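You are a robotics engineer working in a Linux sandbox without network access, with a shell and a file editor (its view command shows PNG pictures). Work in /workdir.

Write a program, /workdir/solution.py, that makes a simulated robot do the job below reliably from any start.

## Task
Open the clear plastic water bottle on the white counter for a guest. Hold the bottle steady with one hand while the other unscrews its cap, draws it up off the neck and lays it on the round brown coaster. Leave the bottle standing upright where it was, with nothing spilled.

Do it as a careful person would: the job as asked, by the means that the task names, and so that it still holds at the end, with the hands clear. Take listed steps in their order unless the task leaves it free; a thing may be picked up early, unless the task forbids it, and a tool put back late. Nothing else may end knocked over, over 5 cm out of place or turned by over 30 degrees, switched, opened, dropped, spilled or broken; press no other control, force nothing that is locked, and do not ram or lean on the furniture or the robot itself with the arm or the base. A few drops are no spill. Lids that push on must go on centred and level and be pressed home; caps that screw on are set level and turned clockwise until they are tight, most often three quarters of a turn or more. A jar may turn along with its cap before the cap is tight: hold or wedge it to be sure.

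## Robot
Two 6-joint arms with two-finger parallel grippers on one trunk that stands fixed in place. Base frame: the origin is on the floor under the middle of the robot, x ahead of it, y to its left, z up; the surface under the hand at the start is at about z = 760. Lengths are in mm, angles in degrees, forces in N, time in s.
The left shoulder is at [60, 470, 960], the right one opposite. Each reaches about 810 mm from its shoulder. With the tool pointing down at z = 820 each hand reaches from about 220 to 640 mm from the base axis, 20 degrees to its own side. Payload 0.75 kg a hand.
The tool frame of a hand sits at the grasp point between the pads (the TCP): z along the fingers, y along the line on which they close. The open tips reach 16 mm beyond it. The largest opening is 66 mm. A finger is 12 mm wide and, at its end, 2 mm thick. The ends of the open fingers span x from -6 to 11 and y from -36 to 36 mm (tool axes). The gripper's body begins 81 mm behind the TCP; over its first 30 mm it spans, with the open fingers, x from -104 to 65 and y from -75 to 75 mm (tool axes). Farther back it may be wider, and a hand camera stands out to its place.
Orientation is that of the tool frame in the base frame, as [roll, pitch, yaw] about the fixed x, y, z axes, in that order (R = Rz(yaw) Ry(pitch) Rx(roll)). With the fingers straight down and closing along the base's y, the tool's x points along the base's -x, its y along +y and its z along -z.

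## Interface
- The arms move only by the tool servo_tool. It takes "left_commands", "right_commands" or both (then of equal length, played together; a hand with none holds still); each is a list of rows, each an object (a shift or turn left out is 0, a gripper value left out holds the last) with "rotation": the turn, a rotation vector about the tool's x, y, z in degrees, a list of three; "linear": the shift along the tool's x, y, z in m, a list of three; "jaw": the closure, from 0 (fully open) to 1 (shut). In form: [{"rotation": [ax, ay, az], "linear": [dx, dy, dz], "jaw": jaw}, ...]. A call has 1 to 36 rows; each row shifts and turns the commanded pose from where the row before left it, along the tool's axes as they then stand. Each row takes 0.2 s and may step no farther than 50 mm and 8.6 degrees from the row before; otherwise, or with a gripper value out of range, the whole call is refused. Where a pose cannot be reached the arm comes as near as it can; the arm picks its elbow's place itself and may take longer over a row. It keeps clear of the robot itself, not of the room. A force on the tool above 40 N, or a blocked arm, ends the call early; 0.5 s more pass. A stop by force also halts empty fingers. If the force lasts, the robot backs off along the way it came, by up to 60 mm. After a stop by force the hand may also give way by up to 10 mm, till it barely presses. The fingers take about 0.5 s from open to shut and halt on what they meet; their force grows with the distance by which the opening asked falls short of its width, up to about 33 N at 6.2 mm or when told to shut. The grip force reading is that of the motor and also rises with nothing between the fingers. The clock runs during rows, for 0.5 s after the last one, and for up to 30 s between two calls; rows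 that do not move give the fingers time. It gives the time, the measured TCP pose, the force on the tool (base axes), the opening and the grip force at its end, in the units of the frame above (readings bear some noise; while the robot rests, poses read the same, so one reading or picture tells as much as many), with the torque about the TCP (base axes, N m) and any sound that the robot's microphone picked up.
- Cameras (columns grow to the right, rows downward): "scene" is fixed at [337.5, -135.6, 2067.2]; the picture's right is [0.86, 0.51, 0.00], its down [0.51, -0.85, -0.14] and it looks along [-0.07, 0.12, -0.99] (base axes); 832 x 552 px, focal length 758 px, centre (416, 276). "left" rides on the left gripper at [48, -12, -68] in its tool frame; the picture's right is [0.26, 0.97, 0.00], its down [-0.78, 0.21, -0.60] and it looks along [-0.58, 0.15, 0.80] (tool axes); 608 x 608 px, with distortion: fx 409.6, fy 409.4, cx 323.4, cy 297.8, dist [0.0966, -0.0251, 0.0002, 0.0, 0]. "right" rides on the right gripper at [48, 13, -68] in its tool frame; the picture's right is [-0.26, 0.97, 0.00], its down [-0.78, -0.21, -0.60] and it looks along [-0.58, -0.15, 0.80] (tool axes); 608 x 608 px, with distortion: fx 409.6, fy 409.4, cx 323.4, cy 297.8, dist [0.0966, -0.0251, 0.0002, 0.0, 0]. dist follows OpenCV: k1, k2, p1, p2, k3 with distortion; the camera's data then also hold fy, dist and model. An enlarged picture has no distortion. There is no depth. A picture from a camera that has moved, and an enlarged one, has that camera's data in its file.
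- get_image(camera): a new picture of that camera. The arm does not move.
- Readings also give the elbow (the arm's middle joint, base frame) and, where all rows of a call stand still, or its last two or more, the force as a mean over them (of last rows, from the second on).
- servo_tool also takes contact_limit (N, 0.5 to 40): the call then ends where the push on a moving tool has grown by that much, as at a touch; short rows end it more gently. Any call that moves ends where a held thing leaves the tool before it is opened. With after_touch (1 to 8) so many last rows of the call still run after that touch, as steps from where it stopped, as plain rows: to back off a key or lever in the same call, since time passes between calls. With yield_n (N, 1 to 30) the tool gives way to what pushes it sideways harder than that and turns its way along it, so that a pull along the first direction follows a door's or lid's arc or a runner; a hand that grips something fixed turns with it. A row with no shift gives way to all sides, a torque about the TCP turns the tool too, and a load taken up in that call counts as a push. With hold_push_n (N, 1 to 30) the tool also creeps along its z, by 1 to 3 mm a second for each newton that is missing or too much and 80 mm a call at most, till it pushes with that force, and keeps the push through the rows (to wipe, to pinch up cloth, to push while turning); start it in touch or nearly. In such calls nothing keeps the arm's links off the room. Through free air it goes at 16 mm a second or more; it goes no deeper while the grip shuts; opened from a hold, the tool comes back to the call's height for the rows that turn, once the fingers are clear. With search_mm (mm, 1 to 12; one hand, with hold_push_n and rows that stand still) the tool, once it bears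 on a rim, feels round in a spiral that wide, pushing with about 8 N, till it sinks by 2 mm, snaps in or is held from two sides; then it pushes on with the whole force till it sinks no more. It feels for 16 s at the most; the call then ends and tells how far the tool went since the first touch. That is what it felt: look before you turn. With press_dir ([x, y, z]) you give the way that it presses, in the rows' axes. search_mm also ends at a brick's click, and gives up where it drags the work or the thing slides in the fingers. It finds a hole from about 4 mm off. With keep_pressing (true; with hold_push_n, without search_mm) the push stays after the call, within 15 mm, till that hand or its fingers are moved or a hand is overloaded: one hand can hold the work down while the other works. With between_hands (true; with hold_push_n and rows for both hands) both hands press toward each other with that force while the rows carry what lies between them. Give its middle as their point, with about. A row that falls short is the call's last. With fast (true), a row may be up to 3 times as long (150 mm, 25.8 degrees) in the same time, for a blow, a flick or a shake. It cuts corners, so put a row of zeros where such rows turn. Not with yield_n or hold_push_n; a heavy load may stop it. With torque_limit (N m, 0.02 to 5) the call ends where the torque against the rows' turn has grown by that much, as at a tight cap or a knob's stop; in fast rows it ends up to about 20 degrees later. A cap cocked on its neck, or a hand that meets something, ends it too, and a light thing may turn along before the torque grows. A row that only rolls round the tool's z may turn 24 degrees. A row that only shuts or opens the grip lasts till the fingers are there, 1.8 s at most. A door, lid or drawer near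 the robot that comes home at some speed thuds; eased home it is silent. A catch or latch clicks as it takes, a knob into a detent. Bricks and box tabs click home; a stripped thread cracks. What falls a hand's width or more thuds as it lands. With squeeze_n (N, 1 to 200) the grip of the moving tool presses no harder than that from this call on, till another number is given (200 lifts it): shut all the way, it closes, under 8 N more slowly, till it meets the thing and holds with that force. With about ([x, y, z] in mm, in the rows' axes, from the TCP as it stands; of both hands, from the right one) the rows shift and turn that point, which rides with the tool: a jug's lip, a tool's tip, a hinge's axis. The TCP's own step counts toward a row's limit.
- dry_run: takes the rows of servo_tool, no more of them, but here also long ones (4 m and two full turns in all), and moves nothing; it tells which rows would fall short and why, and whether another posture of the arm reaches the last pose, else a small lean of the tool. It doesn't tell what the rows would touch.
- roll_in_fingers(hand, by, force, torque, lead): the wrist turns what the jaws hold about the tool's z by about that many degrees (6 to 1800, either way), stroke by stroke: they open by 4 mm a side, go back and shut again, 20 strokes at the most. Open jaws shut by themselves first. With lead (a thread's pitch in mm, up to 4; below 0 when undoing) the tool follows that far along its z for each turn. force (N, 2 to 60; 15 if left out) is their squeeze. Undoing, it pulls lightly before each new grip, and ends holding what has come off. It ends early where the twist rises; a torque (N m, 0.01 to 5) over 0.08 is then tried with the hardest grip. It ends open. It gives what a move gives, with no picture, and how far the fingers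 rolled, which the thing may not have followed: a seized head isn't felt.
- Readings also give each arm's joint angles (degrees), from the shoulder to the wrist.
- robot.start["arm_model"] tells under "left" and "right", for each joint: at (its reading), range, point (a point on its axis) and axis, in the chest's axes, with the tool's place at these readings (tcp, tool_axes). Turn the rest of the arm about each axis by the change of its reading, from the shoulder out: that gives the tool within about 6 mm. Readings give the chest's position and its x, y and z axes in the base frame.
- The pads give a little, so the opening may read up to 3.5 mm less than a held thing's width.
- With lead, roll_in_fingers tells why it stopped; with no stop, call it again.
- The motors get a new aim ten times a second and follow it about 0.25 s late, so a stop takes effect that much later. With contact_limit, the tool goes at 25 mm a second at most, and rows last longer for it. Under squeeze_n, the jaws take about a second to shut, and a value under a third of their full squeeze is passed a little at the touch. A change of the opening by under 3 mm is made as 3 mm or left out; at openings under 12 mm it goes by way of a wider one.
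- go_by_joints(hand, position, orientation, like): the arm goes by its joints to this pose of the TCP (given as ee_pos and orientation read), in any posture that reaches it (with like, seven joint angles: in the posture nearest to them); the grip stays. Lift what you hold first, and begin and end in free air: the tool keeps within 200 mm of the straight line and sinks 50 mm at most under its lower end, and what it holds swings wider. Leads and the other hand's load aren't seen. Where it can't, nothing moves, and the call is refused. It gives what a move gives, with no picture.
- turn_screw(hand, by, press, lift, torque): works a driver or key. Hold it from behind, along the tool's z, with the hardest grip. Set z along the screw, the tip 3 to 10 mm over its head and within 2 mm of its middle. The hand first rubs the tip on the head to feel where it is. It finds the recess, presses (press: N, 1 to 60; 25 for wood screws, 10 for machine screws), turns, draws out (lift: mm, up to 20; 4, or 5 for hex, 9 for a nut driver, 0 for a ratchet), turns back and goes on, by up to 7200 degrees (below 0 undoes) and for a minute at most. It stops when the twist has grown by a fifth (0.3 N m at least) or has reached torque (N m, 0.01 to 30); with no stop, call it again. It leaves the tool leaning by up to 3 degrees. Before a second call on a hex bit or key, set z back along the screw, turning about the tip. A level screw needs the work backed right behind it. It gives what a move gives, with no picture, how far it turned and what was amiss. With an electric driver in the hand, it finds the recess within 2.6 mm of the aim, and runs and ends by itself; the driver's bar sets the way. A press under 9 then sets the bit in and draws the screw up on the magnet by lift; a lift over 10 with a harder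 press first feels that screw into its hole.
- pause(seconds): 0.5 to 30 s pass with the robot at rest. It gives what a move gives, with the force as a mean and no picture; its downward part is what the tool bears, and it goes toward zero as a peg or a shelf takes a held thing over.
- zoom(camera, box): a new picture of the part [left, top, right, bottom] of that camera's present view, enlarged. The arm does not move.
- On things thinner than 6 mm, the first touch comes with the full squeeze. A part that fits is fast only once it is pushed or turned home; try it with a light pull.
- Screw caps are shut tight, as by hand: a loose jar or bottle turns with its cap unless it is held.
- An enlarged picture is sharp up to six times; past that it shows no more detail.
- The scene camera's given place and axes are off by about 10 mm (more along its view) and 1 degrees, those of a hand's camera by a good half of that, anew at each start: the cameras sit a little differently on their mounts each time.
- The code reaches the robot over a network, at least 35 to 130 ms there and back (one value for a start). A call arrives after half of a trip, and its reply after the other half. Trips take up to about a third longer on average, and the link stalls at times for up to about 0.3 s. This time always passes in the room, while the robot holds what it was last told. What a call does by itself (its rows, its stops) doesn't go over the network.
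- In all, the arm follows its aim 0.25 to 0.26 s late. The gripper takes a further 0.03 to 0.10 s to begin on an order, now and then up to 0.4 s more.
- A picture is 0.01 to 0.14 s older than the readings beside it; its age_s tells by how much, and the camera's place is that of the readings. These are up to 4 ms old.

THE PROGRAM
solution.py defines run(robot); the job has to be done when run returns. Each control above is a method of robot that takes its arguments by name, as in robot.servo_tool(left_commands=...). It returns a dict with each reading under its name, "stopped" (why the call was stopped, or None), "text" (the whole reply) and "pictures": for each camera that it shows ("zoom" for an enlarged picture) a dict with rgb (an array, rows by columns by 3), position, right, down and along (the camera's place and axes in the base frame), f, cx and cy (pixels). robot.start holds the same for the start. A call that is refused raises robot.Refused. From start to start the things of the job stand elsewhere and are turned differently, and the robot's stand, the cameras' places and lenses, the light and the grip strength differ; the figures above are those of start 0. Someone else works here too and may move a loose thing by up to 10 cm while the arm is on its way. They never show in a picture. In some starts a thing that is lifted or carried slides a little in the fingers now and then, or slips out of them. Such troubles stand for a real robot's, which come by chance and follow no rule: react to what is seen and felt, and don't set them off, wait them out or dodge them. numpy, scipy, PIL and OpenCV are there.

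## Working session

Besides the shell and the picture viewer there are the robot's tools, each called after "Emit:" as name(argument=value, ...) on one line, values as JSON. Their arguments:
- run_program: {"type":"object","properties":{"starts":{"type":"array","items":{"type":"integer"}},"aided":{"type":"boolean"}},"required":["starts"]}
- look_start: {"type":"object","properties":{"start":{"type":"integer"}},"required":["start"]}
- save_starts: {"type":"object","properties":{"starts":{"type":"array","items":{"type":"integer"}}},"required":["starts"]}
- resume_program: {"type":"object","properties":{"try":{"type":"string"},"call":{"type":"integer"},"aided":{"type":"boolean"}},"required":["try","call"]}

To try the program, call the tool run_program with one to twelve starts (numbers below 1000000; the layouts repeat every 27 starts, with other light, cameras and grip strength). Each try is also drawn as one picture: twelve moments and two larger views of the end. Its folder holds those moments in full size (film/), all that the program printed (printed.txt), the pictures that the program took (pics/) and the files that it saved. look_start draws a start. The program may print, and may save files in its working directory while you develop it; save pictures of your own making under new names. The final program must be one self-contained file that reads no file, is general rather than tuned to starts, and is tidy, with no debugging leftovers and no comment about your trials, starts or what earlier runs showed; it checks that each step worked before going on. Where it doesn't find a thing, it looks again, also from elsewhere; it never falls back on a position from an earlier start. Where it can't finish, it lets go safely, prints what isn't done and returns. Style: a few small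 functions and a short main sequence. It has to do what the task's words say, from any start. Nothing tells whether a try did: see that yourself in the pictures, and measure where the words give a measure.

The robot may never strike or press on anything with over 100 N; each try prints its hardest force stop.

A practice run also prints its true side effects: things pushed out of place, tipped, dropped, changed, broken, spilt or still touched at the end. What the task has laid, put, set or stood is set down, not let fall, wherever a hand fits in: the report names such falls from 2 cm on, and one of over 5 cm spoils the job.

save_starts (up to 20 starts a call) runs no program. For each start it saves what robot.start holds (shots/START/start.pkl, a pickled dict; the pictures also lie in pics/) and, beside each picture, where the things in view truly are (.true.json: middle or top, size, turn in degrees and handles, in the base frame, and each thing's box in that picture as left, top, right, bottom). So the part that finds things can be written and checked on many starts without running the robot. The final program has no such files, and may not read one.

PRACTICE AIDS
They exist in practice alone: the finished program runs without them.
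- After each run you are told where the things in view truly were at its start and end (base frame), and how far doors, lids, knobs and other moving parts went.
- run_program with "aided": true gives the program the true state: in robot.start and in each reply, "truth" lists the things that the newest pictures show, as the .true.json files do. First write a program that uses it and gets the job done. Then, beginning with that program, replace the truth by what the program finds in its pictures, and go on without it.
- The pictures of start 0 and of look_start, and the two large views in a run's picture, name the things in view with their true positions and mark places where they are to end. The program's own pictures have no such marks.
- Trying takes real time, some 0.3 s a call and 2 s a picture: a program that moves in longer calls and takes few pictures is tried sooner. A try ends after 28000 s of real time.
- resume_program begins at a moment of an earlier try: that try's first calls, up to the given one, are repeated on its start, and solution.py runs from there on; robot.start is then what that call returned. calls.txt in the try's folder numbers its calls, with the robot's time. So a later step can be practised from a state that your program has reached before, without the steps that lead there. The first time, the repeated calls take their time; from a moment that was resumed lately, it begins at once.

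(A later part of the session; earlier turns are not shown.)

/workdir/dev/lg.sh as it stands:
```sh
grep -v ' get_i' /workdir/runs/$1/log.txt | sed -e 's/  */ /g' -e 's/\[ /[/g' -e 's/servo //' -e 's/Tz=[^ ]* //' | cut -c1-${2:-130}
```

Emit:
run_program(starts=[1094,1148,1175,1136,1163,1138,1165,1151,1178,1153], aided=true)

```text
start 1094: the program ran to its end; ended at 135 s after 107 calls; force stops 0; side effects: none; picture: runs/022_start1094/film.png
truly, at the start (base frame, mm): water bottle middle [415.0, 138.0, 866.0], turned 43.0 degrees; coaster middle [282.0, -269.0, 763.0], turned 101.0 degrees; lid middle [415.0, 138.0, 970.0], turned 43.0 degrees; amber glass middle [540.0, 320.0, 821.0], turned 20.0 degrees; used clear glass middle [550.0, 180.0, 819.0], turned 0.0 degrees
truly, at the end (base frame, mm): water bottle middle [411.0, 133.0, 866.0], turned 45.0 degrees; coaster middle [282.0, -269.0, 763.0], turned 101.0 degrees; lid middle [286.0, -267.0, 772.0], turned -35.0 degrees; amber glass middle [540.0, 320.0, 821.0], turned 20.0 degrees; used clear glass middle [550.0, 180.0, 819.0], turned 0.0 degrees
The bottle is open and its cap lies on the coaster.

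start 1148: the program ran to its end; ended at 239 s after 177 calls; force stops 0; side effects: none; picture: runs/022_start1148/film.png
truly, at the start (base frame, mm): water bottle middle [415.0, 138.0, 866.0], turned 43.0 degrees; coaster middle [282.0, -269.0, 763.0], turned 101.0 degrees; lid middle [415.0, 138.0, 970.0], turned 43.0 degrees; amber glass middle [540.0, 320.0, 821.0], turned 20.0 degrees; used clear glass middle [550.0, 180.0, 819.0], turned 0.0 degrees
truly, at the end (base frame, mm): water bottle middle [415.0, 136.0, 866.0], turned 47.0 degrees; coaster middle [280.0, -270.0, 763.0], turned 101.0 degrees; lid middle [296.0, -263.0, 772.0], turned -23.0 degrees; amber glass middle [540.0, 320.0, 821.0], turned 20.0 degrees; used clear glass middle [550.0, 180.0, 819.0], turned 0.0 degrees
truly, parts that move: top right drawer unit drawer slides from 0 (shut) to 455 (open) mm: 0 at the start, 0 to 0 on the way, 0 at the end; second right drawer unit drawer slides from 0 (shut) to 455 (open) mm: 0 at the start, 0 to 0 on the way, 0 at the end; third right drawer unit drawer slides from 0 (shut) to 455 (open) mm: 0 at the start, 0 to 0 on the way, 0 at the end
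The bottle is open and its cap lies on the coaster.

start 1175: the program ran to its end; ended at 138 s after 103 calls; force stops 0; side effects: none; picture: runs/022_start1175/film.png
truly, at the start (base frame, mm): water bottle middle [415.0, 138.0, 866.0], turned 43.0 degrees; coaster middle [282.0, -269.0, 763.0], turned 101.0 degrees; lid middle [415.0, 138.0, 970.0], turned 43.0 degrees; used clear glass middle [550.0, 180.0, 819.0], turned 0.0 degrees; amber glass middle [540.0, 320.0, 821.0], turned 20.0 degrees
truly, at the end (base frame, mm): water bottle middle [414.0, 135.0, 866.0], turned 47.0 degrees; coaster middle [282.0, -268.0, 763.0], turned 101.0 degrees; lid middle [291.0, -268.0, 772.0], turned -53.0 degrees; used clear glass middle [550.0, 180.0, 819.0], turned 0.0 degrees; amber glass middle [540.0, 320.0, 821.0], turned 20.0 degrees
The bottle is open and its cap lies on the coaster.

start 1136: the program ran to its end; ended at 167 s after 122 calls; force stops 0; side effects: none; picture: runs/022_start1136/film.png
truly, at the start (base frame, mm): water bottle middle [372.0, 156.0, 866.0], turned -178.0 degrees; coaster middle [420.0, -250.0, 763.0], turned 165.0 degrees; lid middle [372.0, 156.0, 970.0], turned -178.0 degrees; amber glass middle [590.0, 370.0, 821.0], turned 20.0 degrees; used clear glass middle [600.0, 230.0, 819.0], turned 0.0 degrees
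truly, at the end (base frame, mm): water bottle middle [371.0, 152.0, 866.0], turned -180.0 degrees; coaster middle [421.0, -251.0, 763.0], turned 165.0 degrees; lid middle [414.0, -257.0, 772.0], turned 20.0 degrees; amber glass middle [590.0, 370.0, 821.0], turned 20.0 degrees; used clear glass middle [600.0, 230.0, 819.0], turned 0.0 degrees
The bottle is open and its cap lies on the coaster.

start 1163: the program ran to its end; ended at 157 s after 113 calls; force stops 0; side effects: none; picture: runs/022_start1163/film.png
truly, at the start (base frame, mm): water bottle middle [372.0, 156.0, 866.0], turned -178.0 degrees; coaster middle [420.0, -250.0, 763.0], turned 165.0 degrees; lid middle [372.0, 156.0, 970.0], turned -178.0 degrees; amber glass middle [590.0, 370.0, 821.0], turned 20.0 degrees; used clear glass middle [600.0, 230.0, 819.0], turned 0.0 degrees
truly, at the end (base frame, mm): water bottle middle [369.0, 151.0, 866.0], turned -178.0 degrees; coaster middle [420.0, -256.0, 763.0], turned 166.0 degrees; lid middle [408.0, -261.0, 772.0], turned 34.0 degrees; amber glass middle [590.0, 370.0, 821.0], turned 20.0 degrees; used clear glass middle [600.0, 230.0, 819.0], turned 0.0 degrees
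truly, parts that move: top right drawer unit drawer slides from 0 (shut) to 455 (open) mm: 0 at the start, 0 to 0 on the way, 0 at the end; second right drawer unit drawer slides from 0 (shut) to 455 (open) mm: 0 at the start, 0 to 0 on the way, 0 at the end
The bottle is open and its cap lies on the coaster.

start 1138: the program ran to its end; ended at 155 s after 119 calls; force stops 0; side effects: none; picture: runs/022_start1138/film.png
truly, at the start (base frame, mm): water bottle middle [573.0, 3.0, 866.0], turned 75.0 degrees; coaster middle [626.0, -141.0, 763.0], turned -96.0 degrees; lid middle [573.0, 3.0, 970.0], turned 75.0 degrees
truly, at the end (base frame, mm): water bottle middle [568.0, -2.0, 866.0], turned 84.0 degrees; coaster middle [625.0, -138.0, 763.0], turned -96.0 degrees
truly, parts that move: top right drawer unit drawer slides from 0 (shut) to 455 (open) mm: 0 at the start, 0 to 0 on the way, 0 at the end; second right drawer unit drawer slides from 0 (shut) to 455 (open) mm: 0 at the start, 0 to 0 on the way, 0 at the end; third right drawer unit drawer slides from 0 (shut) to 455 (open) mm: 0 at the start, 0 to 0 on the way, 0 at the end
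The bottle is open and its cap lies on the coaster.

start 1165: the program ran to its end; ended at 152 s after 126 calls; force stops 0; side effects: none; picture: runs/022_start1165/film.png
truly, at the start (base frame, mm): water bottle middle [573.0, 3.0, 866.0], turned 75.0 degrees; coaster middle [626.0, -141.0, 763.0], turned -96.0 degrees; lid middle [573.0, 3.0, 970.0], turned 75.0 degrees
truly, at the end (base frame, mm): water bottle middle [568.0, -3.0, 866.0], turned 84.0 degrees; coaster middle [626.0, -137.0, 763.0], turned -96.0 degrees; lid middle [611.0, -139.0, 772.0], turned -49.0 degrees
truly, parts that move: top right drawer unit drawer slides from 0 (shut) to 455 (open) mm: 0 at the start, 0 to 0 on the way, 0 at the end
The bottle is open and its cap lies on the coaster.

start 1151: the program ran to its end; ended at 141 s after 110 calls; force stops 0; side effects: none; picture: runs/022_start1151/film.png
truly, at the start (base frame, mm): water bottle middle [316.0, 182.0, 866.0], turned -99.0 degrees; coaster middle [438.0, 124.0, 763.0], turned -107.0 degrees; lid middle [316.0, 182.0, 970.0], turned -99.0 degrees; used clear glass middle [262.0, 516.0, 819.0], turned 45.0 degrees
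truly, at the end (base frame, mm): water bottle middle [316.0, 173.0, 866.0], turned -98.0 degrees; coaster middle [438.0, 124.0, 763.0], turned -107.0 degrees; lid middle [275.0, 249.0, 766.0], turned -56.0 degrees
truly, parts that move: top right drawer unit drawer slides from 0 (shut) to 455 (open) mm: 0 at the start, 0 to 0 on the way, 0 at the end
[98] trouble: there is no way down for the cap
[98] trouble: there is no way down for the cap
[98] trouble: there is no way down for the cap
[98] trouble: there is no way down for the cap
[98] trouble: there is no way down for the cap
[98] trouble: there is no way down for the cap
[98] trouble: there is no way down for the cap
[98] trouble: there is no way down for the cap
[98] trouble: there is no way down for the cap
Not done: the cap is not on the coaster, as there is no way down for the cap.

start 1178: the program ran to its end; ended at 142 s after 103 calls; force stops 0; side effects: none; picture: runs/022_start1178/film.png
truly, at the start (base frame, mm): water bottle middle [316.0, 182.0, 866.0], turned -99.0 degrees; coaster middle [438.0, 124.0, 763.0], turned -107.0 degrees; lid middle [316.0, 182.0, 970.0], turned -99.0 degrees; used clear glass middle [262.0, 516.0, 819.0], turned 45.0 degrees
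truly, at the end (base frame, mm): water bottle middle [313.0, 177.0, 866.0], turned -99.0 degrees; coaster middle [437.0, 122.0, 763.0], turned -107.0 degrees; used clear glass middle [262.0, 516.0, 819.0], turned 45.0 degrees; lid middle [436.0, 116.0, 772.0], turned 167.0 degrees
truly, parts that move: top right drawer unit drawer slides from 0 (shut) to 455 (open) mm: 0 at the start, 0 to 0 on the way, 0 at the end; second right drawer unit drawer slides from 0 (shut) to 455 (open) mm: 0 at the start, 0 to 0 on the way, 0 at the end; third right drawer unit drawer slides from 0 (shut) to 455 (open) mm: 0 at the start, 0 to 0 on the way, 0 at the end
The bottle is open and its cap lies on the coaster.

start 1153: the program ran to its end; ended at 161 s after 123 calls; force stops 0; side effects: none; picture: runs/022_start1153/film.png
truly, at the start (base frame, mm): water bottle middle [393.0, 139.0, 866.0], turned -136.0 degrees; coaster middle [456.0, -200.0, 763.0], turned -95.0 degrees; lid middle [393.0, 139.0, 970.0], turned -136.0 degrees; amber glass middle [590.0, 320.0, 821.0], turned 20.0 degrees; used clear glass middle [600.0, 180.0, 819.0], turned 0.0 degrees
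truly, at the end (base frame, mm): water bottle middle [392.0, 134.0, 866.0], turned -137.0 degrees; coaster middle [455.0, -200.0, 763.0], turned -95.0 degrees; amber glass middle [590.0, 320.0, 821.0], turned 20.0 degrees; lid middle [444.0, -198.0, 772.0], turned 86.0 degrees; used clear glass middle [600.0, 180.0, 819.0], turned 0.0 degrees
truly, parts that move: top right drawer unit drawer slides from 0 (shut) to 455 (open) mm: 0 at the start, 0 to 0 on the way, 0 at the end; second right drawer unit drawer slides from 0 (shut) to 455 (open) mm: 0 at the start, 0 to 0 on the way, 0 at the end
The bottle is open and its cap lies on the coaster.
```

```bash
cd /workdir && sh dev/lg.sh 022_start1151 240 | grep -v fit_cap | sed -n '1,12p;60,130p'; echo; sh dev/lg.sh 022_start1178 240 | grep -v fit_cap | sed -n '1,8p;58,110p'
```

```text
2 zoom scene | w [316 182 866] y-99 t0 | l [316 182 970] y-99 t0 5.01 times; it has an f, cx and cy of its own
 # find_cap [317.8 185.2 976. ]
 # find_coaster None
 # find_cap [320.1 184.8 976. ]
 # find_coaster None
 # find_cap None
 # find_coaster None
5 lx7 t=3 p=[281.7 327.9 1088.2] F=[8 -5 4] j=[0 95] o=66.0 g=0.1 (r z1036.1 w66.0) | w [316 182 866] y-99 t0 | l [316 182 970] y-99 t0 
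6 rx8 (l z1088.3 w66.0) t=5 p=[278.9 -330. 1083.7] F=[1 0 -10] j=[0 95] o=66.0 g=0.0 | w [316 182 866] y-99 t0 | l [316 182 970] y-99 t0 
8 zoom scene | w [316 182 866] y-99 t0 | l [316 182 970] y-99 t0 4.97 times; it has an f, cx and cy of its own
 # find_cap [317.7 185.2 976. ]
 # find_coaster None
66 rx7 (l z924.7 w45.1) t=72 p=[300.4 151.6 1018.4] F=[-5 -27 -5] j=[-34 45] o=65.6 g=0.0 | w [314 178 867] y-99 t2 | l [314 180 972] y23 t2 
67 rx6 (l z924.7 w45.1) t=74 p=[313.8 171. 975.2] F=[-7 -28 -4] j=[-31 45] o=65.6 g=0.0 | w [314 178 867] y-99 t2 | l [315 181 972] y23 t2 
69 rx6 (l z924.7 w45.1) t=76 p=[314.6 172.9 976.8] F=[-8 -30 -4] j=[-31 45] o=65.6 g=0.0 | w [314 178 867] y-99 t2 | l [315 181 972] y23 t2 
71 rx2 jaw=1.00 (l z924.8 w45.0) t=77 p=[315.8 172.6 975.7] F=[-6 -19 0] j=[-30 46] o=30.4 g=32.5 | w [314 178 867] y-99 t2 | l [315 181 972] y23 t2 
72 rx12 (l z925.3 w44.9) t=80 p=[318.2 172.7 982. ] F=[-14 -26 -3] j=[27 42] o=30.4 g=31.7 | w [313 176 867] y-99 t2 | l [314 181 973] y63 t3 
73 rx2 jaw=0.00 (l z925.3 w44.9) t=81 p=[317.9 173.2 982.3] F=[-3 -5 2] j=[28 42] o=66.0 g=0.1 | w [313 176 867] y-99 t2 | l [314 181 973] y63 t2 
74 rx3 (l z925.3 w44.9) t=82 p=[318. 157. 976.5] F=[14 27 2] j=[29 42] o=66.0 g=0.0 | w [314 176 867] y-99 t2 | l [314 181 973] y63 t2 
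75 rx7 (l z925.3 w44.9) t=84 p=[299.3 151.6 1019.6] F=[-6 -25 -6] j=[-34 45] o=66.0 g=0.0 | w [314 176 867] y-99 t2 | l [314 181 973] y63 t2 
76 rx6 (l z925.3 w44.9) t=86 p=[313. 172.4 974.8] F=[-8 -29 -4] j=[-32 45] o=66.0 g=0.1 | w [314 177 867] y-99 t2 | l [314 181 973] y63 t2 
78 rx6 (l z925.3 w44.9) t=88 p=[317.2 172.9 977.3] F=[-8 -29 -4] j=[-30 46] o=66.0 g=0.1 | w [314 177 867] y-99 t2 | l [314 181 973] y63 t2 
80 rx2 jaw=1.00 (l z925.0 w44.8) t=90 p=[317.1 174. 977.2] F=[-8 -28 0] j=[-30 46] o=30.5 g=31.9 | w [314 178 867] y-99 t2 | l [315 181 972] y63 t2 
81 rx12 (l z925.1 w44.8) t=93 p=[318.1 173.6 983.7] F=[-15 -25 -1] j=[27 43] o=30.5 g=32.1 | w [313 176 867] y-99 t2 | l [314 180 973] y103 t2 
82 rx2 jaw=0.00 (l z925.1 w44.8) t=94 p=[319.3 173.4 984.3] F=[-4 -6 2] j=[28 43] o=65.5 g=0.0 | w [313 177 867] y-99 t2 | l [314 180 973] y103 t2 
83 rx3 (l z925.1 w44.8) t=95 p=[319.4 156.7 977.7] F=[13 26 2] j=[29 42] o=65.5 g=0.1 | w [313 177 867] y-99 t2 | l [314 180 973] y103 t2 
84 rx7 (l z925.1 w44.8) t=97 p=[299.5 153.8 1020.5] F=[-5 -26 -6] j=[-34 46] o=65.5 g=0.0 | w [313 177 867] y-99 t2 | l [314 180 973] y103 t2 
85 rx6 (l z925.1 w44.8) t=99 p=[312.6 172.7 977.1] F=[-8 -29 -5] j=[-32 45] o=65.5 g=0.0 | w [313 177 867] y-99 t2 | l [314 180 973] y103 t2 
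87 rx6 (l z925.1 w44.8) t=101 p=[315.8 171.6 975.6] F=[-8 -29 -4] j=[-31 45] o=65.5 g=0.2 | w [314 177 867] y-99 t2 | l [314 181 973] y103 t2 
89 rx2 jaw=1.00 (l z925.1 w44.8) t=102 p=[316. 172.4 975.6] F=[-7 -23 0] j=[-30 45] o=30.4 g=31.9 | w [314 177 867] y-99 t2 | l [315 181 973] y103 t2 
90 rx12 (l z925.4 w44.8) t=105 p=[318.4 173.4 982.2] F=[-14 -24 -2] j=[27 42] o=30.4 g=31.9 | w [314 177 867] y-99 t2 | l [314 181 973] y143 t3 
91 rx2 jaw=0.00 (l z925.4 w44.8) t=106 p=[318.8 173.4 982.3] F=[-8 -17 -2] j=[28 43] o=66.0 g=0.0 | w [314 177 867] y-99 t2 | l [314 181 973] y143 t2 
92 rx3 (l z925.4 w44.8) t=108 p=[318.7 155.9 975.3] F=[15 28 1] j=[29 42] o=66.0 g=0.1 | w [314 177 867] y-99 t2 | l [314 181 973] y143 t2 
93 rx7 (l z925.4 w44.8) t=110 p=[300. 153.4 1021.2] F=[-6 -26 -4] j=[-34 46] o=66.0 g=0.0 | w [314 177 867] y-99 t2 | l [314 181 973] y143 t2 
94 rx6 (l z925.4 w44.8) t=111 p=[314.1 172.5 976.3] F=[-8 -29 -4] j=[-31 45] o=66.0 g=0.2 | w [314 177 867] y-99 t2 | l [314 181 973] y143 t2 
96 rx2 jaw=1.00 (l z925.4 w44.8) t=113 p=[315.3 172.9 976. ] F=[0 2 4] j=[-31 45] o=30.5 g=31.8 | w [314 177 867] y-99 t2 | l [315 182 973] y143 t2 
97 rx12 (l z925.3 w44.8) t=116 p=[317.4 173.8 988.5] F=[-13 -23 -1] j=[27 42] o=30.5 g=32.0 | w [316 178 867] y-99 t2 | l [313 183 980] y-177 t3 
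98 rx15 hold_push_n=2 (l z925.3 w44.8) t=119 p=[317.7 175.3 1028.4] F=[-16 -31 -9] j=[24 50] o=30.5 g=32.2 | w [316 178 867] y-99 t2 | l [315 183 1020] y-177 t3 
 # way_down None
 # way_down None
 # way_down None
 # way_down None
 # way_down None
 # TROUBLE there is no way down for the cap
 # way_down None
 # way_down None
 # way_down None
 # way_down None
 # way_down None
 # TROUBLE there is no way down for the cap
 # way_down None
 # way_down None
 # way_down None
 # way_down None
 # way_down None
 # TROUBLE there is no way down for the cap
 # way_down None
 # way_down None
 # way_down None
 # way_down None
 # way_down None
 # TROUBLE there is no way down for the cap
 # way_down None
 # way_down None
 # way_down None
 # way_down None
 # way_down None
 # TROUBLE there is no way down for the cap
 # way_down None
 # way_down None
 # way_down None
 # way_down None
 # way_down None
 # TROUBLE there is no way down for the cap
 # way_down None
 # way_down None
 # way_down None
 # way_down None
 # way_down None
 # TROUBLE there is no way down for the cap
 # way_down None
 # way_down None
 # way_down None

2 zoom scene | w [316 182 866] y-99 t0 | l [316 182 970] y-99 t0 5.01 times; it has an f, cx and cy of its own
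 # find_cap [322.4 171.3 976. ]
 # fit_rim ([469.1 107.7 721. ], 0.722)
 # find_coaster [440.1 112.5 766. ]
 # survey ([322.4 171.3 976. ], [440.1 112.5 766. ])
 # share_out (left, right)
3 go_by left t=5 p=[260.8 283.9 1087.4] F=[11 -6 0] j=[-74 -57] o=65.9 g=0.0 | w [316 182 866] y-99 t0 | l [316 182 970] y-99 t0 
 # plan_swing (50, [42.7 55.2 67.7 80.2 92.7])
68 rx2 jaw=0.00 (l z928.2 w42.0) t=91 p=[318.8 169.5 983.8] F=[-5 -9 -3] j=[34 46] o=65.5 g=0.0 | w [313 177 867] y-99 t1 | l [315 178 973] y153 t1 
69 rx3 (l z928.2 w42.0) t=92 p=[319.8 152.8 990.7] F=[15 27 2] j=[35 46] o=65.5 g=0.0 | w [313 177 867] y-99 t1 | l [315 178 973] y153 t1 
70 rx9 (l z928.2 w42.0) t=95 p=[297. 149.5 1016.7] F=[-4 -25 -4] j=[-43 46] o=65.5 g=0.1 | w [313 177 867] y-99 t1 | l [315 178 973] y153 t1 
71 rx6 (l z928.2 w42.0) t=97 p=[314.1 167.9 974.2] F=[-8 -27 -3] j=[-39 45] o=65.5 g=0.0 | w [314 177 867] y-99 t1 | l [315 178 973] y153 t1 
73 rx2 jaw=1.00 (l z928.2 w42.0) t=98 p=[314.6 168.4 974.3] F=[-8 -27 0] j=[-39 45] o=30.8 g=28.4 | w [314 178 867] y-99 t1 | l [315 178 973] y153 t1 
74 rx16 (l z928.2 w42.0) t=102 p=[318.8 170.2 988.9] F=[-14 -24 -2] j=[34 45] o=30.8 g=27.8 | w [314 178 867] y-99 t1 | l [314 180 980] y-157 t1 
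75 rx15 hold_push_n=2 (l z928.2 w42.0) t=105 p=[318.2 169.5 1029.8] F=[-17 -28 -8] j=[30 53] o=30.8 g=28.0 | w [314 178 867] y-99 t1 | l [315 179 1021] y-157 t2 
76 dry_r rx8 | w [314 178 867] y-99 t1 | l [315 179 1021] y-157 t2 every row is in reach
 # way_down (56.9, 40)
77 rx8 (l z928.3 w42.0) t=108 p=[385.1 33.8 1029. ] F=[12 18 2] j=[-1 45] o=30.8 g=28.5 | w [314 178 867] y-99 t1 | l [386 41 1021] y167 t11 
78 rx7 (l z928.3 w42.0) t=110 p=[384.4 21.4 883.2] F=[2 4 5] j=[-1 16] o=30.8 g=28.1 | w [314 178 867] y-99 t1 | l [382 33 875] y167 t9 
 # fit_rim ([443. 116.8 763.9], 0.917)
 # find_coaster [443. 116.8 763.9]
80 dry_r rx2 | w [314 178 867] y-99 t1 | l [382 33 875] y167 t9 every row is in reach
81 rx6 (l z928.3 w42.0) t=111 p=[439.2 105.3 797.4] F=[-15 -22 3] j=[0 27] o=30.8 g=28.4 | w [314 178 867] y-99 t1 | l [436 116 789] y167 t11 
82 rx12 hold_push_n=2 (l z928.5 w42.0) t=114 p=[440.6 108.1 783.1] F=[-14 -22 7] j=[0 26] o=30.8 g=28.4 | w [314 178 867] y-99 t1 | l [437 119 775] y167 t11 
83 rx5 hold_push_n=2 (l z928.6 w42.0) t=116 p=[440.8 108.4 783.1] F=[-7 -10 7] j=[0 26] o=30.8 g=28.1 | w [314 178 867] y-99 t1 | l [437 119 775] y167 t11 
84 rx2 jaw=0.35 (l z928.6 w42.0) t=118 p=[440.7 108.2 783.1] F=[-8 -12 0] j=[0 26] o=42.6 g=0.0 | w [314 178 867] y-99 t1 | l [438 121 772] y168 t0 
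85 rx5 (l z928.6 w42.0) t=119 p=[437. 102.5 793. ] F=[6 8 -8] j=[0 30] o=42.8 g=0.0 | w [314 178 867] y-99 t1 | l [436 116 772] y167 t0 
86 rx2 jaw=0.00 (l z928.6 w42.0) t=120 p=[436. 102.6 794.2] F=[0 -1 -7] j=[0 30] o=65.7 g=0.0 | w [314 178 867] y-99 t1 | l [436 116 772] y167 t0 
87 rx8 (l z928.6 w42.0) t=122 p=[415. 70.6 888. ] F=[15 22 -3] j=[0 33] o=65.7 g=0.1 | w [314 178 867] y-99 t1 | l [436 116 772] y167 t0 
88 rx9 (l z928.6 w42.0) t=125 p=[413.7 74. 1113.6] F=[-5 -9 -2] j=[0 80] o=65.7 g=0.0 | w [314 178 867] y-99 t1 | l [436 116 772] y167 t0 
89 go_by right t=128 p=[398.9 -468.4 1026.8] F=[15 1 4] j=[0 85] o=65.7 g=0.0 | w [314 178 867] y-99 t1 | l [436 116 772] y167 t0 
90 lx2 jaw=0.00 t=129 p=[312.1 177. 929.3] F=[0 0 6] j=[-25 -81] o=65.9 g=0.0 (r z1026.1 w65.7) | w [313 177 866] y-99 t0 | l [436 116 772] y167 t0 
91 lx8 t=131 p=[281.5 238.5 957.7] F=[7 -7 -13] j=[-37 -78] o=65.9 g=0.2 (r z1026.0 w65.7) | w [313 177 866] y-99 t0 | l [436 116 772] y167 t0 
93 lx6 t=133 p=[280. 239.7 1087.1] F=[4 0 -10] j=[-60 -44] o=65.9 g=0.2 (r z1026.2 w65.7) | w [313 177 866] y-99 t0 | l [436 116 772] y167 t0 
94 go_by left t=137 p=[251. 392.2 1165.6] F=[-7 2 -11] j=[0 112] o=65.9 g=0.1 | w [313 177 866] y-99 t0 
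96 zoom scene | w [313 177 866] y-99 t0 4.98 times; it has an f, cx and cy of its own
 # find_cap [441. 105.6 776. ]
 # find_coaster None
 # find_cap [436.5 123.2 776. ]
 # find_coaster None
 # find_cap None
 # find_coaster None
99 lx7 t=140 p=[279.4 331.6 1095.3] F=[0 1 6] j=[0 96] o=65.9 g=0.1 (r z1026.3 w65.7) | w [313 177 866] y-99 t0 | l [436 116 772] y167 t0 
100 rx8 (l z1094.5 w65.9) t=142 p=[280.6 -331. 1089.4] F=[0 0 -10] j=[0 96] o=65.7 g=0.0 | w [313 177 866] y-99 t0 | l [436 116 772] y167 t0 
102 zoom scene | w [313 177 866] y-99 t0 | l [436 116 772] y167 t0 4.98 times; it has an f, cx and cy of its own
 # find_cap [441. 105.6 776. ]
 # find_coaster None
 # find_cap [437.4 121.3 776. ]
 # fit_rim ([443.9 121. 749. ], 0.944)
 # find_coaster [435.4 130.6 766. ]
 # survey ([437.4 121.3 776. ], [435.4 130.6 766. ])
```

```bash
cd /workdir && sh dev/lg.sh 022_start1148 175 | grep -v fit_cap | sed -n '8,125p'
```

```text
 # plan_swing (55, [37.5 47.5 57.5 67.5 77.5])
4 rx14 (l z1089.2 w66.0) t=8 p=[373.2 22.1 1031.2] F=[7 13 2] j=[0 20] o=66.0 g=0.1 | w [415 138 866] y43 t0 | l [415 138 970] y43 t0 
6 lx1 t=9 p=[361.4 233.3 1084.8] F=[13 -3 -4] j=[-47 -45] o=66.0 g=0.1 (r z1031.2 w66.0) | w [415 138 866] y43 t0 | l [415 138 970] y43 t0 
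 # plan_swing (55, [40.1 50.1 60.1 70.1 80.1])
7 rx2 (l z1084.7 w66.0) t=10 p=[354.1 36.5 1037.3] F=[0 0 -7] j=[0 20] o=66.0 g=0.1 | w [415 138 866] y43 t0 | l [415 138 970] y43 t0 
9 lx1 t=11 p=[359. 234. 1089.] F=[7 -6 -4] j=[-47 -45] o=66.0 g=0.2 (r z1037.7 w66.0) | w [415 138 866] y43 t0 | l [415 138 970] y43 t0 
10 lx5 t=13 p=[364.7 227.5 980.7] F=[2 -1 8] j=[-31 -71] o=66.0 g=0.1 (r z1038.3 w66.0) | w [415 138 866] y43 t0 | l [415 138 970] y43 t0 
12 lx1 t=14 p=[368.6 230.2 966.8] F=[-8 1 7] j=[-32 -72] o=66.0 g=0.2 (r z1038.8 w66.0) | w [415 138 866] y43 t0 | l [415 138 970] y43 t0 
14 lx10 t=16 p=[377.9 161.9 929. ] F=[-6 7 6] j=[-18 -76] o=66.0 g=0.1 (r z1040.3 w66.0) | w [415 138 866] y43 t0 | l [415 138 970] y43 t0 
15 lx1 t=17 p=[380.1 156.8 928.6] F=[-7 6 6] j=[-17 -76] o=66.0 g=0.0 (r z1040.6 w66.0) | w [415 138 866] y43 t0 | l [415 138 970] y43 t0 
17 lx5 t=19 p=[402.1 128. 925.1] F=[-7 8 5] j=[-16 -69] o=66.0 g=0.0 (r z1041.0 w66.0) | w [415 138 866] y43 t0 | l [415 138 970] y43 t0 
19 lx6 t=21 p=[404.7 130.1 927. ] F=[-6 8 4] j=[-16 -65] o=66.0 g=0.0 (r z1041.8 w66.0) | w [415 138 866] y43 t0 | l [415 138 970] y43 t0 
21 lx2 jaw=1.00 t=22 p=[405.2 129.6 927.6] F=[-5 6 4] j=[-16 -65] o=43.6 g=32.7 (r z1042.2 w66.0) | w [415 138 867] y43 t0 | l [415 138 970] y43 t0 
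 # plan_swing (55, [45. 52.5 60. 67.5 75. ])
22 rx3 (l z927.6 w43.6) t=24 p=[365.7 98.8 1032.9] F=[-5 -17 -1] j=[-47 27] o=66.0 g=0.1 | w [415 138 867] y43 t0 | l [415 138 970] y43 t0 
 # plan_swing (55, [35.5 48. 60.5 73. 85.5])
24 rx2 (l z927.7 w43.6) t=25 p=[348.3 102.3 1020.9] F=[-4 -18 -1] j=[-56 39] o=66.0 g=0.1 | w [415 138 867] y43 t0 | l [415 138 970] y43 t0 
26 rx2 (l z927.7 w43.6) t=26 p=[379.9 127. 1003.1] F=[-8 -21 -2] j=[-48 41] o=66.0 g=0.0 | w [415 138 867] y43 t0 | l [416 137 970] y43 t0 
28 rx3 (l z927.7 w43.6) t=28 p=[387.3 125.7 978.3] F=[9 24 -2] j=[-34 28] o=66.0 g=0.1 | w [415 138 867] y43 t0 | l [416 137 970] y43 t0 
30 rx3 (l z927.5 w43.6) t=29 p=[391. 122.6 978.4] F=[11 24 -1] j=[-6 22] o=66.0 g=0.1 | w [415 137 867] y43 t0 | l [416 137 970] y43 t0 
32 rx3 (l z927.6 w43.6) t=30 p=[396.5 116.1 985.8] F=[-4 -4 -5] j=[27 26] o=66.0 g=0.0 | w [415 137 867] y43 t0 | l [416 137 970] y43 t0 
34 rx3 (l z927.6 w43.6) t=32 p=[403.2 115.7 1005.4] F=[-15 -17 -2] j=[42 39] o=66.0 g=0.0 | w [415 137 867] y43 t0 | l [416 137 970] y43 t0 
36 rx9 (l z927.6 w43.6) t=35 p=[382.6 122.9 996.7] F=[-6 -20 0] j=[-48 39] o=66.0 g=0.1 | w [416 137 867] y43 t0 | l [416 137 970] y43 t0 
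37 rx4 (l z927.6 w43.6) t=36 p=[399.2 140.5 980.9] F=[-9 -24 -2] j=[-46 40] o=66.0 g=0.0 | w [416 137 867] y43 t0 | l [416 137 970] y43 t0 
39 rx6 (l z927.6 w43.6) t=38 p=[405.5 135.9 983.3] F=[-8 -23 -1] j=[-46 40] o=66.0 g=0.1 | w [416 137 867] y43 t0 | l [416 136 970] y43 t0 
41 rx6 (l z927.6 w43.6) t=40 p=[402.8 136. 983.4] F=[-10 -23 -2] j=[-46 40] o=66.0 g=0.0 | w [416 137 867] y43 t0 | l [416 136 970] y43 t0 
43 rx2 jaw=1.00 (l z927.6 w43.6) t=42 p=[403.1 136.3 983.5] F=[-4 -8 3] j=[-46 40] o=30.6 g=33.1 | w [416 137 867] y43 t0 | l [416 136 970] y43 t0 
44 rx16 (l z928.7 w42.5) t=46 p=[419.4 128. 992. ] F=[-17 -19 0] j=[51 36] o=30.6 g=32.7 | w [415 136 867] y46 t0 | l [416 136 971] y97 t0 
45 rx2 jaw=0.00 (l z928.7 w42.5) t=47 p=[420.8 127.9 992.7] F=[-6 -8 2] j=[52 36] o=65.6 g=0.0 | w [415 136 867] y46 t0 | l [416 136 971] y97 t0 
46 rx3 (l z928.7 w42.5) t=48 p=[418.5 109. 976.1] F=[17 19 -1] j=[54 36] o=65.6 g=0.1 | w [415 136 867] y46 t0 | l [416 136 971] y97 t0 
47 rx9 (l z928.7 w42.5) t=50 p=[383.2 116.6 1024.9] F=[-7 -21 -2] j=[-50 40] o=65.6 g=0.0 | w [415 136 867] y46 t0 | l [416 136 971] y97 t0 
48 rx7 (l z928.7 w42.5) t=52 p=[401.9 138.3 982.8] F=[-8 -24 -1] j=[-46 40] o=65.6 g=0.0 | w [415 136 867] y46 t0 | l [416 136 971] y97 t0 
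50 rx6 (l z928.7 w42.5) t=54 p=[403.5 136. 983.3] F=[-10 -23 -1] j=[-46 40] o=65.6 g=0.0 | w [415 136 867] y46 t0 | l [415 136 971] y97 t0 
52 rx2 jaw=1.00 (l z928.8 w42.5) t=56 p=[403.4 136.6 983.2] F=[-5 -12 2] j=[-46 40] o=30.6 g=32.5 | w [415 136 867] y46 t0 | l [415 136 971] y97 t0 
53 rx16 (l z929.0 w42.2) t=60 p=[418.9 128.6 991.7] F=[-16 -16 1] j=[52 36] o=30.6 g=32.6 | w [414 136 867] y46 t0 | l [415 135 971] y151 t0 
54 rx2 jaw=0.00 (l z929.0 w42.2) t=61 p=[421.3 127.7 992.2] F=[-7 -9 2] j=[53 36] o=65.6 g=0.0 | w [414 136 867] y46 t0 | l [415 135 971] y151 t0 
55 rx3 (l z929.0 w42.2) t=63 p=[418.8 109. 976. ] F=[17 20 -3] j=[55 36] o=65.6 g=0.0 | w [414 136 867] y46 t0 | l [415 135 971] y151 t0 
56 rx9 (l z929.0 w42.2) t=65 p=[383.1 117.2 1025.6] F=[-6 -20 -2] j=[-48 41] o=65.6 g=0.1 | w [414 136 867] y46 t0 | l [415 136 971] y151 t0 
57 rx7 (l z929.0 w42.2) t=67 p=[401.3 137.2 982.8] F=[-8 -24 -1] j=[-47 40] o=65.6 g=0.0 | w [414 136 867] y46 t0 | l [415 136 971] y152 t0 
59 rx6 (l z929.0 w42.2) t=69 p=[400.9 134.6 983.1] F=[-9 -24 -2] j=[-46 40] o=65.6 g=0.1 | w [414 136 867] y46 t0 | l [415 135 971] y151 t0 
61 rx2 jaw=1.00 (l z929.0 w42.2) t=70 p=[400.9 135. 983.3] F=[-6 -13 0] j=[-46 40] o=30.6 g=32.3 | w [414 136 867] y46 t0 | l [415 135 971] y152 t0 
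62 rx16 (l z929.0 w42.0) t=74 p=[419.6 127.7 992.2] F=[-17 -18 1] j=[52 36] o=30.6 g=33.1 | w [415 136 867] y47 t0 | l [416 136 972] y-154 t0 
63 rx2 jaw=0.00 (l z929.0 w42.0) t=76 p=[420.7 127.1 991. ] F=[-16 -18 -1] j=[52 36] o=65.6 g=0.1 | w [415 136 867] y47 t0 | l [416 136 972] y-154 t0 
64 rx3 (l z929.0 w42.0) t=77 p=[418.5 107.8 976.7] F=[16 19 -2] j=[54 36] o=65.6 g=0.1 | w [415 136 867] y47 t0 | l [415 136 972] y-154 t0 
65 rx9 (l z929.0 w42.0) t=79 p=[380.7 117.6 1026. ] F=[-6 -21 -2] j=[-50 41] o=65.6 g=0.0 | w [415 136 867] y47 t0 | l [415 136 972] y-154 t0 
66 rx7 (l z929.0 w42.0) t=81 p=[400.9 135. 982.8] F=[-10 -22 -1] j=[-47 40] o=65.6 g=0.1 | w [415 136 867] y47 t0 | l [415 136 972] y-154 t0 
68 rx6 (l z929.0 w42.0) t=83 p=[402.5 137.2 983.1] F=[-10 -24 -1] j=[-46 40] o=65.6 g=0.0 | w [415 136 867] y47 t0 | l [415 136 972] y-154 t0 
70 rx2 jaw=1.00 (l z929.0 w42.0) t=85 p=[403.1 137.1 982.9] F=[-3 -9 2] j=[-46 40] o=30.6 g=33.6 | w [415 136 867] y47 t0 | l [415 137 972] y-154 t0 
71 rx16 (l z929.1 w42.0) t=88 p=[419.5 128.8 991.7] F=[-15 -16 0] j=[52 36] o=30.4 g=33.0 | w [415 136 867] y47 t0 | l [415 136 972] y-100 t0 
72 rx2 jaw=0.00 (l z929.1 w42.0) t=90 p=[422.6 127.6 990.6] F=[-16 -18 -1] j=[53 36] o=66.0 g=0.0 | w [415 136 867] y47 t0 | l [415 136 972] y-99 t0 
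73 rx3 (l z929.1 w42.0) t=91 p=[421.4 109.9 975.6] F=[18 20 -3] j=[55 36] o=66.0 g=0.0 | w [415 136 867] y47 t0 | l [415 136 972] y-99 t0 
74 rx9 (l z929.1 w42.0) t=93 p=[378.5 117.3 1027. ] F=[-7 -20 -3] j=[-49 41] o=66.0 g=0.0 | w [415 136 867] y47 t0 | l [415 136 972] y-99 t0 
75 rx7 (l z929.1 w42.0) t=95 p=[401.1 136.8 983.2] F=[-10 -24 -2] j=[-46 40] o=66.0 g=0.0 | w [415 136 867] y47 t0 | l [415 136 972] y-99 t0 
77 rx2 jaw=1.00 (l z929.2 w41.8) t=97 p=[402.3 136.6 983. ] F=[-9 -24 0] j=[-46 41] o=30.4 g=32.8 | w [415 136 867] y47 t0 | l [415 136 972] y-99 t0 
78 rx16 (l z929.5 w41.8) t=101 p=[420.3 129.2 991.9] F=[-16 -20 1] j=[51 36] o=30.4 g=32.8 | w [416 137 867] y47 t0 | l [416 138 973] y-45 t0 
79 rx15 hold_push_n=2 (l z929.7 w41.8) t=104 p=[418.4 129.1 993.1] F=[-8 -10 -6] j=[47 38] o=30.4 g=33.5 | w [415 136 867] y47 t0 | l [415 136 973] y-45 t1 
80 rx2 jaw=0.00 (l z929.6 w41.8) t=106 p=[419. 130.5 995.4] F=[-2 -3 -4] j=[48 38] o=66.0 g=0.1 | w [415 136 867] y47 t0 | l [415 136 973] y-45 t0 
81 rx3 (l z929.6 w41.8) t=107 p=[416. 112.9 1000.5] F=[16 20 -1] j=[51 37] o=66.0 g=0.1 | w [415 136 867] y47 t0 | l [415 136 973] y-45 t0 
82 rx9 (l z929.6 w41.8) t=109 p=[381.2 117.1 1029.8] F=[-6 -21 -3] j=[-48 42] o=66.0 g=0.0 | w [415 136 867] y47 t0 | l [415 136 973] y-45 t0 
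83 rx7 (l z929.6 w41.8) t=111 p=[401.8 136. 981.5] F=[-10 -23 -1] j=[-47 40] o=66.0 g=0.0 | w [415 136 867] y47 t0 | l [415 136 973] y-45 t0 
85 rx2 jaw=1.00 (l z929.6 w41.8) t=113 p=[402.5 136.7 981.6] F=[-4 -9 4] j=[-47 40] o=30.4 g=33.3 | w [415 136 867] y47 t0 | l [415 136 973] y-45 t0 
86 rx16 (l z929.6 w41.8) t=117 p=[417.7 128.6 996. ] F=[-15 -17 1] j=[53 35] o=30.4 g=33.0 | w [415 135 867] y47 t0 | l [413 137 980] y10 t1 
87 rx15 hold_push_n=2 (l z929.6 w41.8) t=120 p=[418.8 128.5 1021.7] F=[-10 -10 -5] j=[45 40] o=30.4 g=33.0 | w [415 136 867] y47 t0 | l [416 135 1004] y9 t1 
88 rx7 hold_push_n=2 (l z929.6 w41.8) t=122 p=[418.7 128.4 1040. ] F=[-7 -9 -7] j=[42 43] o=30.4 g=33.2 | w [415 136 867] y47 t0 | l [417 134 1022] y9 t1 
89 dry_r rx12 | w [415 136 867] y47 t0 | l [417 134 1022] y9 t1 every row is in reach
 # way_down (7.38, 40)
90 rx20 (l z929.6 w41.8) t=127 p=[206.2 -291.9 1054.2] F=[3 10 5] j=[-42 77] o=30.4 g=33.1 | w [415 136 867] y47 t0 | l [224 -298 1050] y-74 t14 
91 rx8 (l z929.6 w41.8) t=130 p=[207.5 -290.8 865.4] F=[-2 2 7] j=[-65 43] o=30.4 g=32.6 | w [415 136 867] y47 t0 | l [227 -289 863] y-72 t15 
 # fit_rim ([260.1 -270.4 758. ], 0.639)
 # find_coaster [260.1 -270.4 758. ]
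93 dry_r rx2 | w [415 136 867] y47 t0 | l [227 -289 862] y-72 t15 right hand would fall short: row 1, 2 (row 1: the arm would meet the robot's body; short by 8.0 mm and 0.0 de
94 dry_r rx2 | w [415 136 867] y47 t0 | l [227 -289 862] y-72 t15 right hand would fall short: row 1, 2 (row 1: the arm would meet the robot's body; short by 9.0 mm and 0.0 de
95 dry_r rx2 | w [415 136 867] y47 t0 | l [227 -289 862] y-72 t15 right hand would fall short: row 1, 2 (row 1: the arm would meet the robot's body; short by 9.0 mm and 0.0 de
96 dry_r rx9 | w [415 136 867] y47 t0 | l [227 -289 862] y-72 t15 every row is in reach
 # way_down (15, 40)
97 rx10 (l z929.6 w41.8) t=133 p=[162.6 -298.7 1034.4] F=[-1 11 4] j=[-40 82] o=30.4 g=32.5 | w [415 136 867] y47 t0 | l [182 -304 1030] y-67 t16 
98 rx7 (l z929.6 w41.8) t=135 p=[163.5 -295.2 867.2] F=[0 1 7] j=[-60 48] o=30.4 g=33.5 | w [415 136 867] y47 t0 | l [183 -292 865] y-65 t15 
 # find_coaster None
 # fit_rim ([307.7 -280.9 766.3], 1)
 # find_coaster [307.8 -281. 766. ]
101 dry_r rx9 | w [415 136 867] y47 t0 | l [183 -292 864] y-64 t15 every row is in reach
 # way_down (7.37, 40)
102 rx9 (l z929.6 w41.8) t=138 p=[202.1 -303.3 1033.9] F=[-3 -9 -5] j=[-40 76] o=30.4 g=32.6 | w [415 136 867] y47 t0 | l [220 -310 1029] y-74 t16 
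103 rx7 (l z929.6 w41.8) t=140 p=[209.9 -284.2 865.5] F=[-1 1 8] j=[-65 43] o=30.4 g=33.1 | w [415 136 867] y47 t0 | l [229 -283 864] y-72 t15 
 # fit_rim ([261.6 -270.4 758.1], 0.639)
 # find_coaster [261.6 -270.4 758.1]
105 dry_r rx2 | w [415 136 867] y47 t0 | l [229 -283 863] y-72 t15 right hand would fall short: row 1, 2 (row 1: the arm would meet the robot's body; short by 7.0 mm and 0.0 d
106 dry_r rx2 | w [415 136 867] y47 t0 | l [229 -283 863] y-72 t15 right hand would fall short: row 1, 2 (row 1: the arm would meet the robot's body; short by 8.0 mm and 0.0 d
107 dry_r rx2 | w [415 136 867] y47 t0 | l [229 -283 863] y-72 t15 right hand would fall short: row 1, 2 (row 1: the arm would meet the robot's body; short by 8.0 mm and 0.0 d
108 dry_r rx9 | w [415 136 867] y47 t0 | l [229 -283 863] y-72 t15 every row is in reach
 # way_down (14.8, 40)
109 rx10 (l z929.6 w41.8) t=143 p=[165.2 -300.1 1035.8] F=[-1 12 3] j=[-40 82] o=30.4 g=33.5 | w [415 136 867] y47 t0 | l [185 -305 1032] y-67 t15 
110 rx8 (l z929.6 w41.8) t=146 p=[163.3 -293.5 865. ] F=[-2 2 6] j=[-60 48] o=30.4 g=33.1 | w [415 136 867] y47 t0 | l [183 -290 863] y-66 t19 
 # find_coaster None
 # fit_rim ([307.5 -280.6 766.9], 1)
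 # find_coaster [307.7 -281. 766. ]
113 dry_r rx10 | w [415 136 867] y47 t0 | l [183 -290 862] y-66 t19 every row is in reach
 # way_down (16.4, 40)
114 rx13 (l z929.6 w41.8) t=149 p=[229. -223.8 1037.8] F=[-4 -8 -4] j=[-39 62] o=30.4 g=32.7 | w [415 136 867] y47 t0 | l [246 -229 1031] y-67 t20 
115 rx8 (l z929.6 w41.8) t=152 p=[234.8 -206.3 863.5] F=[0 2 5] j=[-72 36] o=30.4 g=33.0 | w [415 136 867] y47 t0 | l [253 -205 860] y-65 t19 
116 rx5 (l z929.7 w41.8) t=153 p=[320.9 -193.4 802.5] F=[-6 -8 5] j=[-101 27] o=30.4 g=33.3 | w [415 136 867] y47 t0 | l [339 -188 799] y-64 t19 
117 rx12 hold_push_n=2 (l z929.7 w41.8) t=156 p=[321.1 -192.6 789.6] F=[-5 -7 8] j=[-105 27] o=30.4 g=32.7 | w [415 136 867] y47 t0 | l [339 -186 787] y-64 t19 
118 rx5 hold_push_n=2 (l z929.7 w41.8) t=158 p=[321. -192.6 785.2] F=[-4 -6 8] j=[-107 27] o=30.4 g=33.1 | w [415 136 867] y47 t0 | l [339 -186 782] y-63 t19 
119 rx5 hold_push_n=2 (l z929.7 w41.8) t=160 p=[320.8 -192.6 780.6] F=[-5 -7 7] j=[-109 28] o=30.4 g=33.1 | w [415 136 867] y47 t0 | l [339 -186 778] y-63 t19 
120 rx5 hold_push_n=2 (l z929.7 w41.8) t=161 p=[320.9 -192.9 775.8] F=[-4 -6 8] j=[-110 28] o=30.4 g=32.8 | w [415 136 867] y47 t0 | l [339 -185 773] y-63 t19 
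121 rx5 hold_push_n=2 (l z929.6 w41.8) t=163 p=[321.8 -192.1 773.7] F=[-5 -7 12] j=[-111 28] o=30.4 g=32.9 | w [415 136 867] y47 t0 | l [339 -185 771] y-63 t19 
122 rx5 hold_push_n=2 (l z929.6 w41.8) t=164 p=[322.3 -191.7 773.5] F=[-7 -7 13] j=[-112 28] o=30.4 g=32.7 | w [415 136 867] y47 t0 | l [340 -184 771] y-63 t19 
123 rx2 jaw=0.35 (l z929.6 w41.8) t=166 p=[322.2 -191.7 772.3] F=[-6 -5 10] j=[-112 28] o=43.6 g=0.4 | w [415 136 867] y47 t0 | l [343 -182 766] y-65 t0 
124 rx5 (l z929.7 w41.8) t=167 p=[320.6 -194.9 805.6] F=[4 9 -11] j=[-97 26] o=43.3 g=0.1 | w [415 136 867] y47 t0 | l [343 -182 766] y-65 t0 
125 rx2 jaw=0.00 (l z929.7 w41.8) t=170 p=[320.5 -194.4 805.7] F=[3 2 0] j=[-97 26] o=66.0 g=0.1 | w [415 136 867] y47 t0 | l [343 -182 766] y-65 t0 
126 rx8 (l z929.7 w41.8) t=172 p=[279.7 -204.1 896.5] F=[7 11 -7] j=[-61 34] o=66.0 g=0.0 | w [415 136 867] y47 t0 | l [343 -182 766] y-65 t0 
127 rx8 (l z929.7 w41.8) t=174 p=[276.1 -207.5 1087.9] F=[2 2 -8] j=[-33 65] o=66.0 g=0.1 | w [415 136 867] y47 t0 | l [343 -182 766] y-65 t0 
128 go_by right t=176 p=[286.2 -40.6 1072.5] F=[-11 -22 -12] j=[0 107] o=66.0 g=0.0 | w [415 136 867] y47 t0 | l [343 -182 766] y-65 t0 
129 lx2 jaw=0.00 t=178 p=[406.6 127.6 928.2] F=[1 1 3] j=[-16 -65] o=65.8 g=0.1 (r z1072.7 w66.0) | w [415 136 866] y47 t0 | l [343 -182 766] y-65 t0 
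130 lx8 t=180 p=[364.6 182.4 955.7] F=[7 -6 -10] j=[-20 -64] o=65.8 g=0.0 (r z1072.9 w66.0) | w [415 136 866] y47 t0 | l [343 -182 766] y-65 t0 
132 lx6 t=182 p=[364.6 183.8 1085.3] F=[1 -1 -10] j=[-35 -34] o=65.8 g=0.0 (r z1072.9 w66.0) | w [415 136 866] y47 t0 | l [343 -182 766] y-65 t0 
133 go_by left t=185 p=[341.5 347.6 1137.1] F=[-11 4 -10] j=[0 105] o=65.8 g=0.2 | w [415 136 866] y47 t0 | l [343 -182 766] y-65 t0 
135 zoom scene | w [415 136 866] y47 t0 | l [343 -182 766] y-65 t0 5.01 times; it has an f, cx and cy of its own
```

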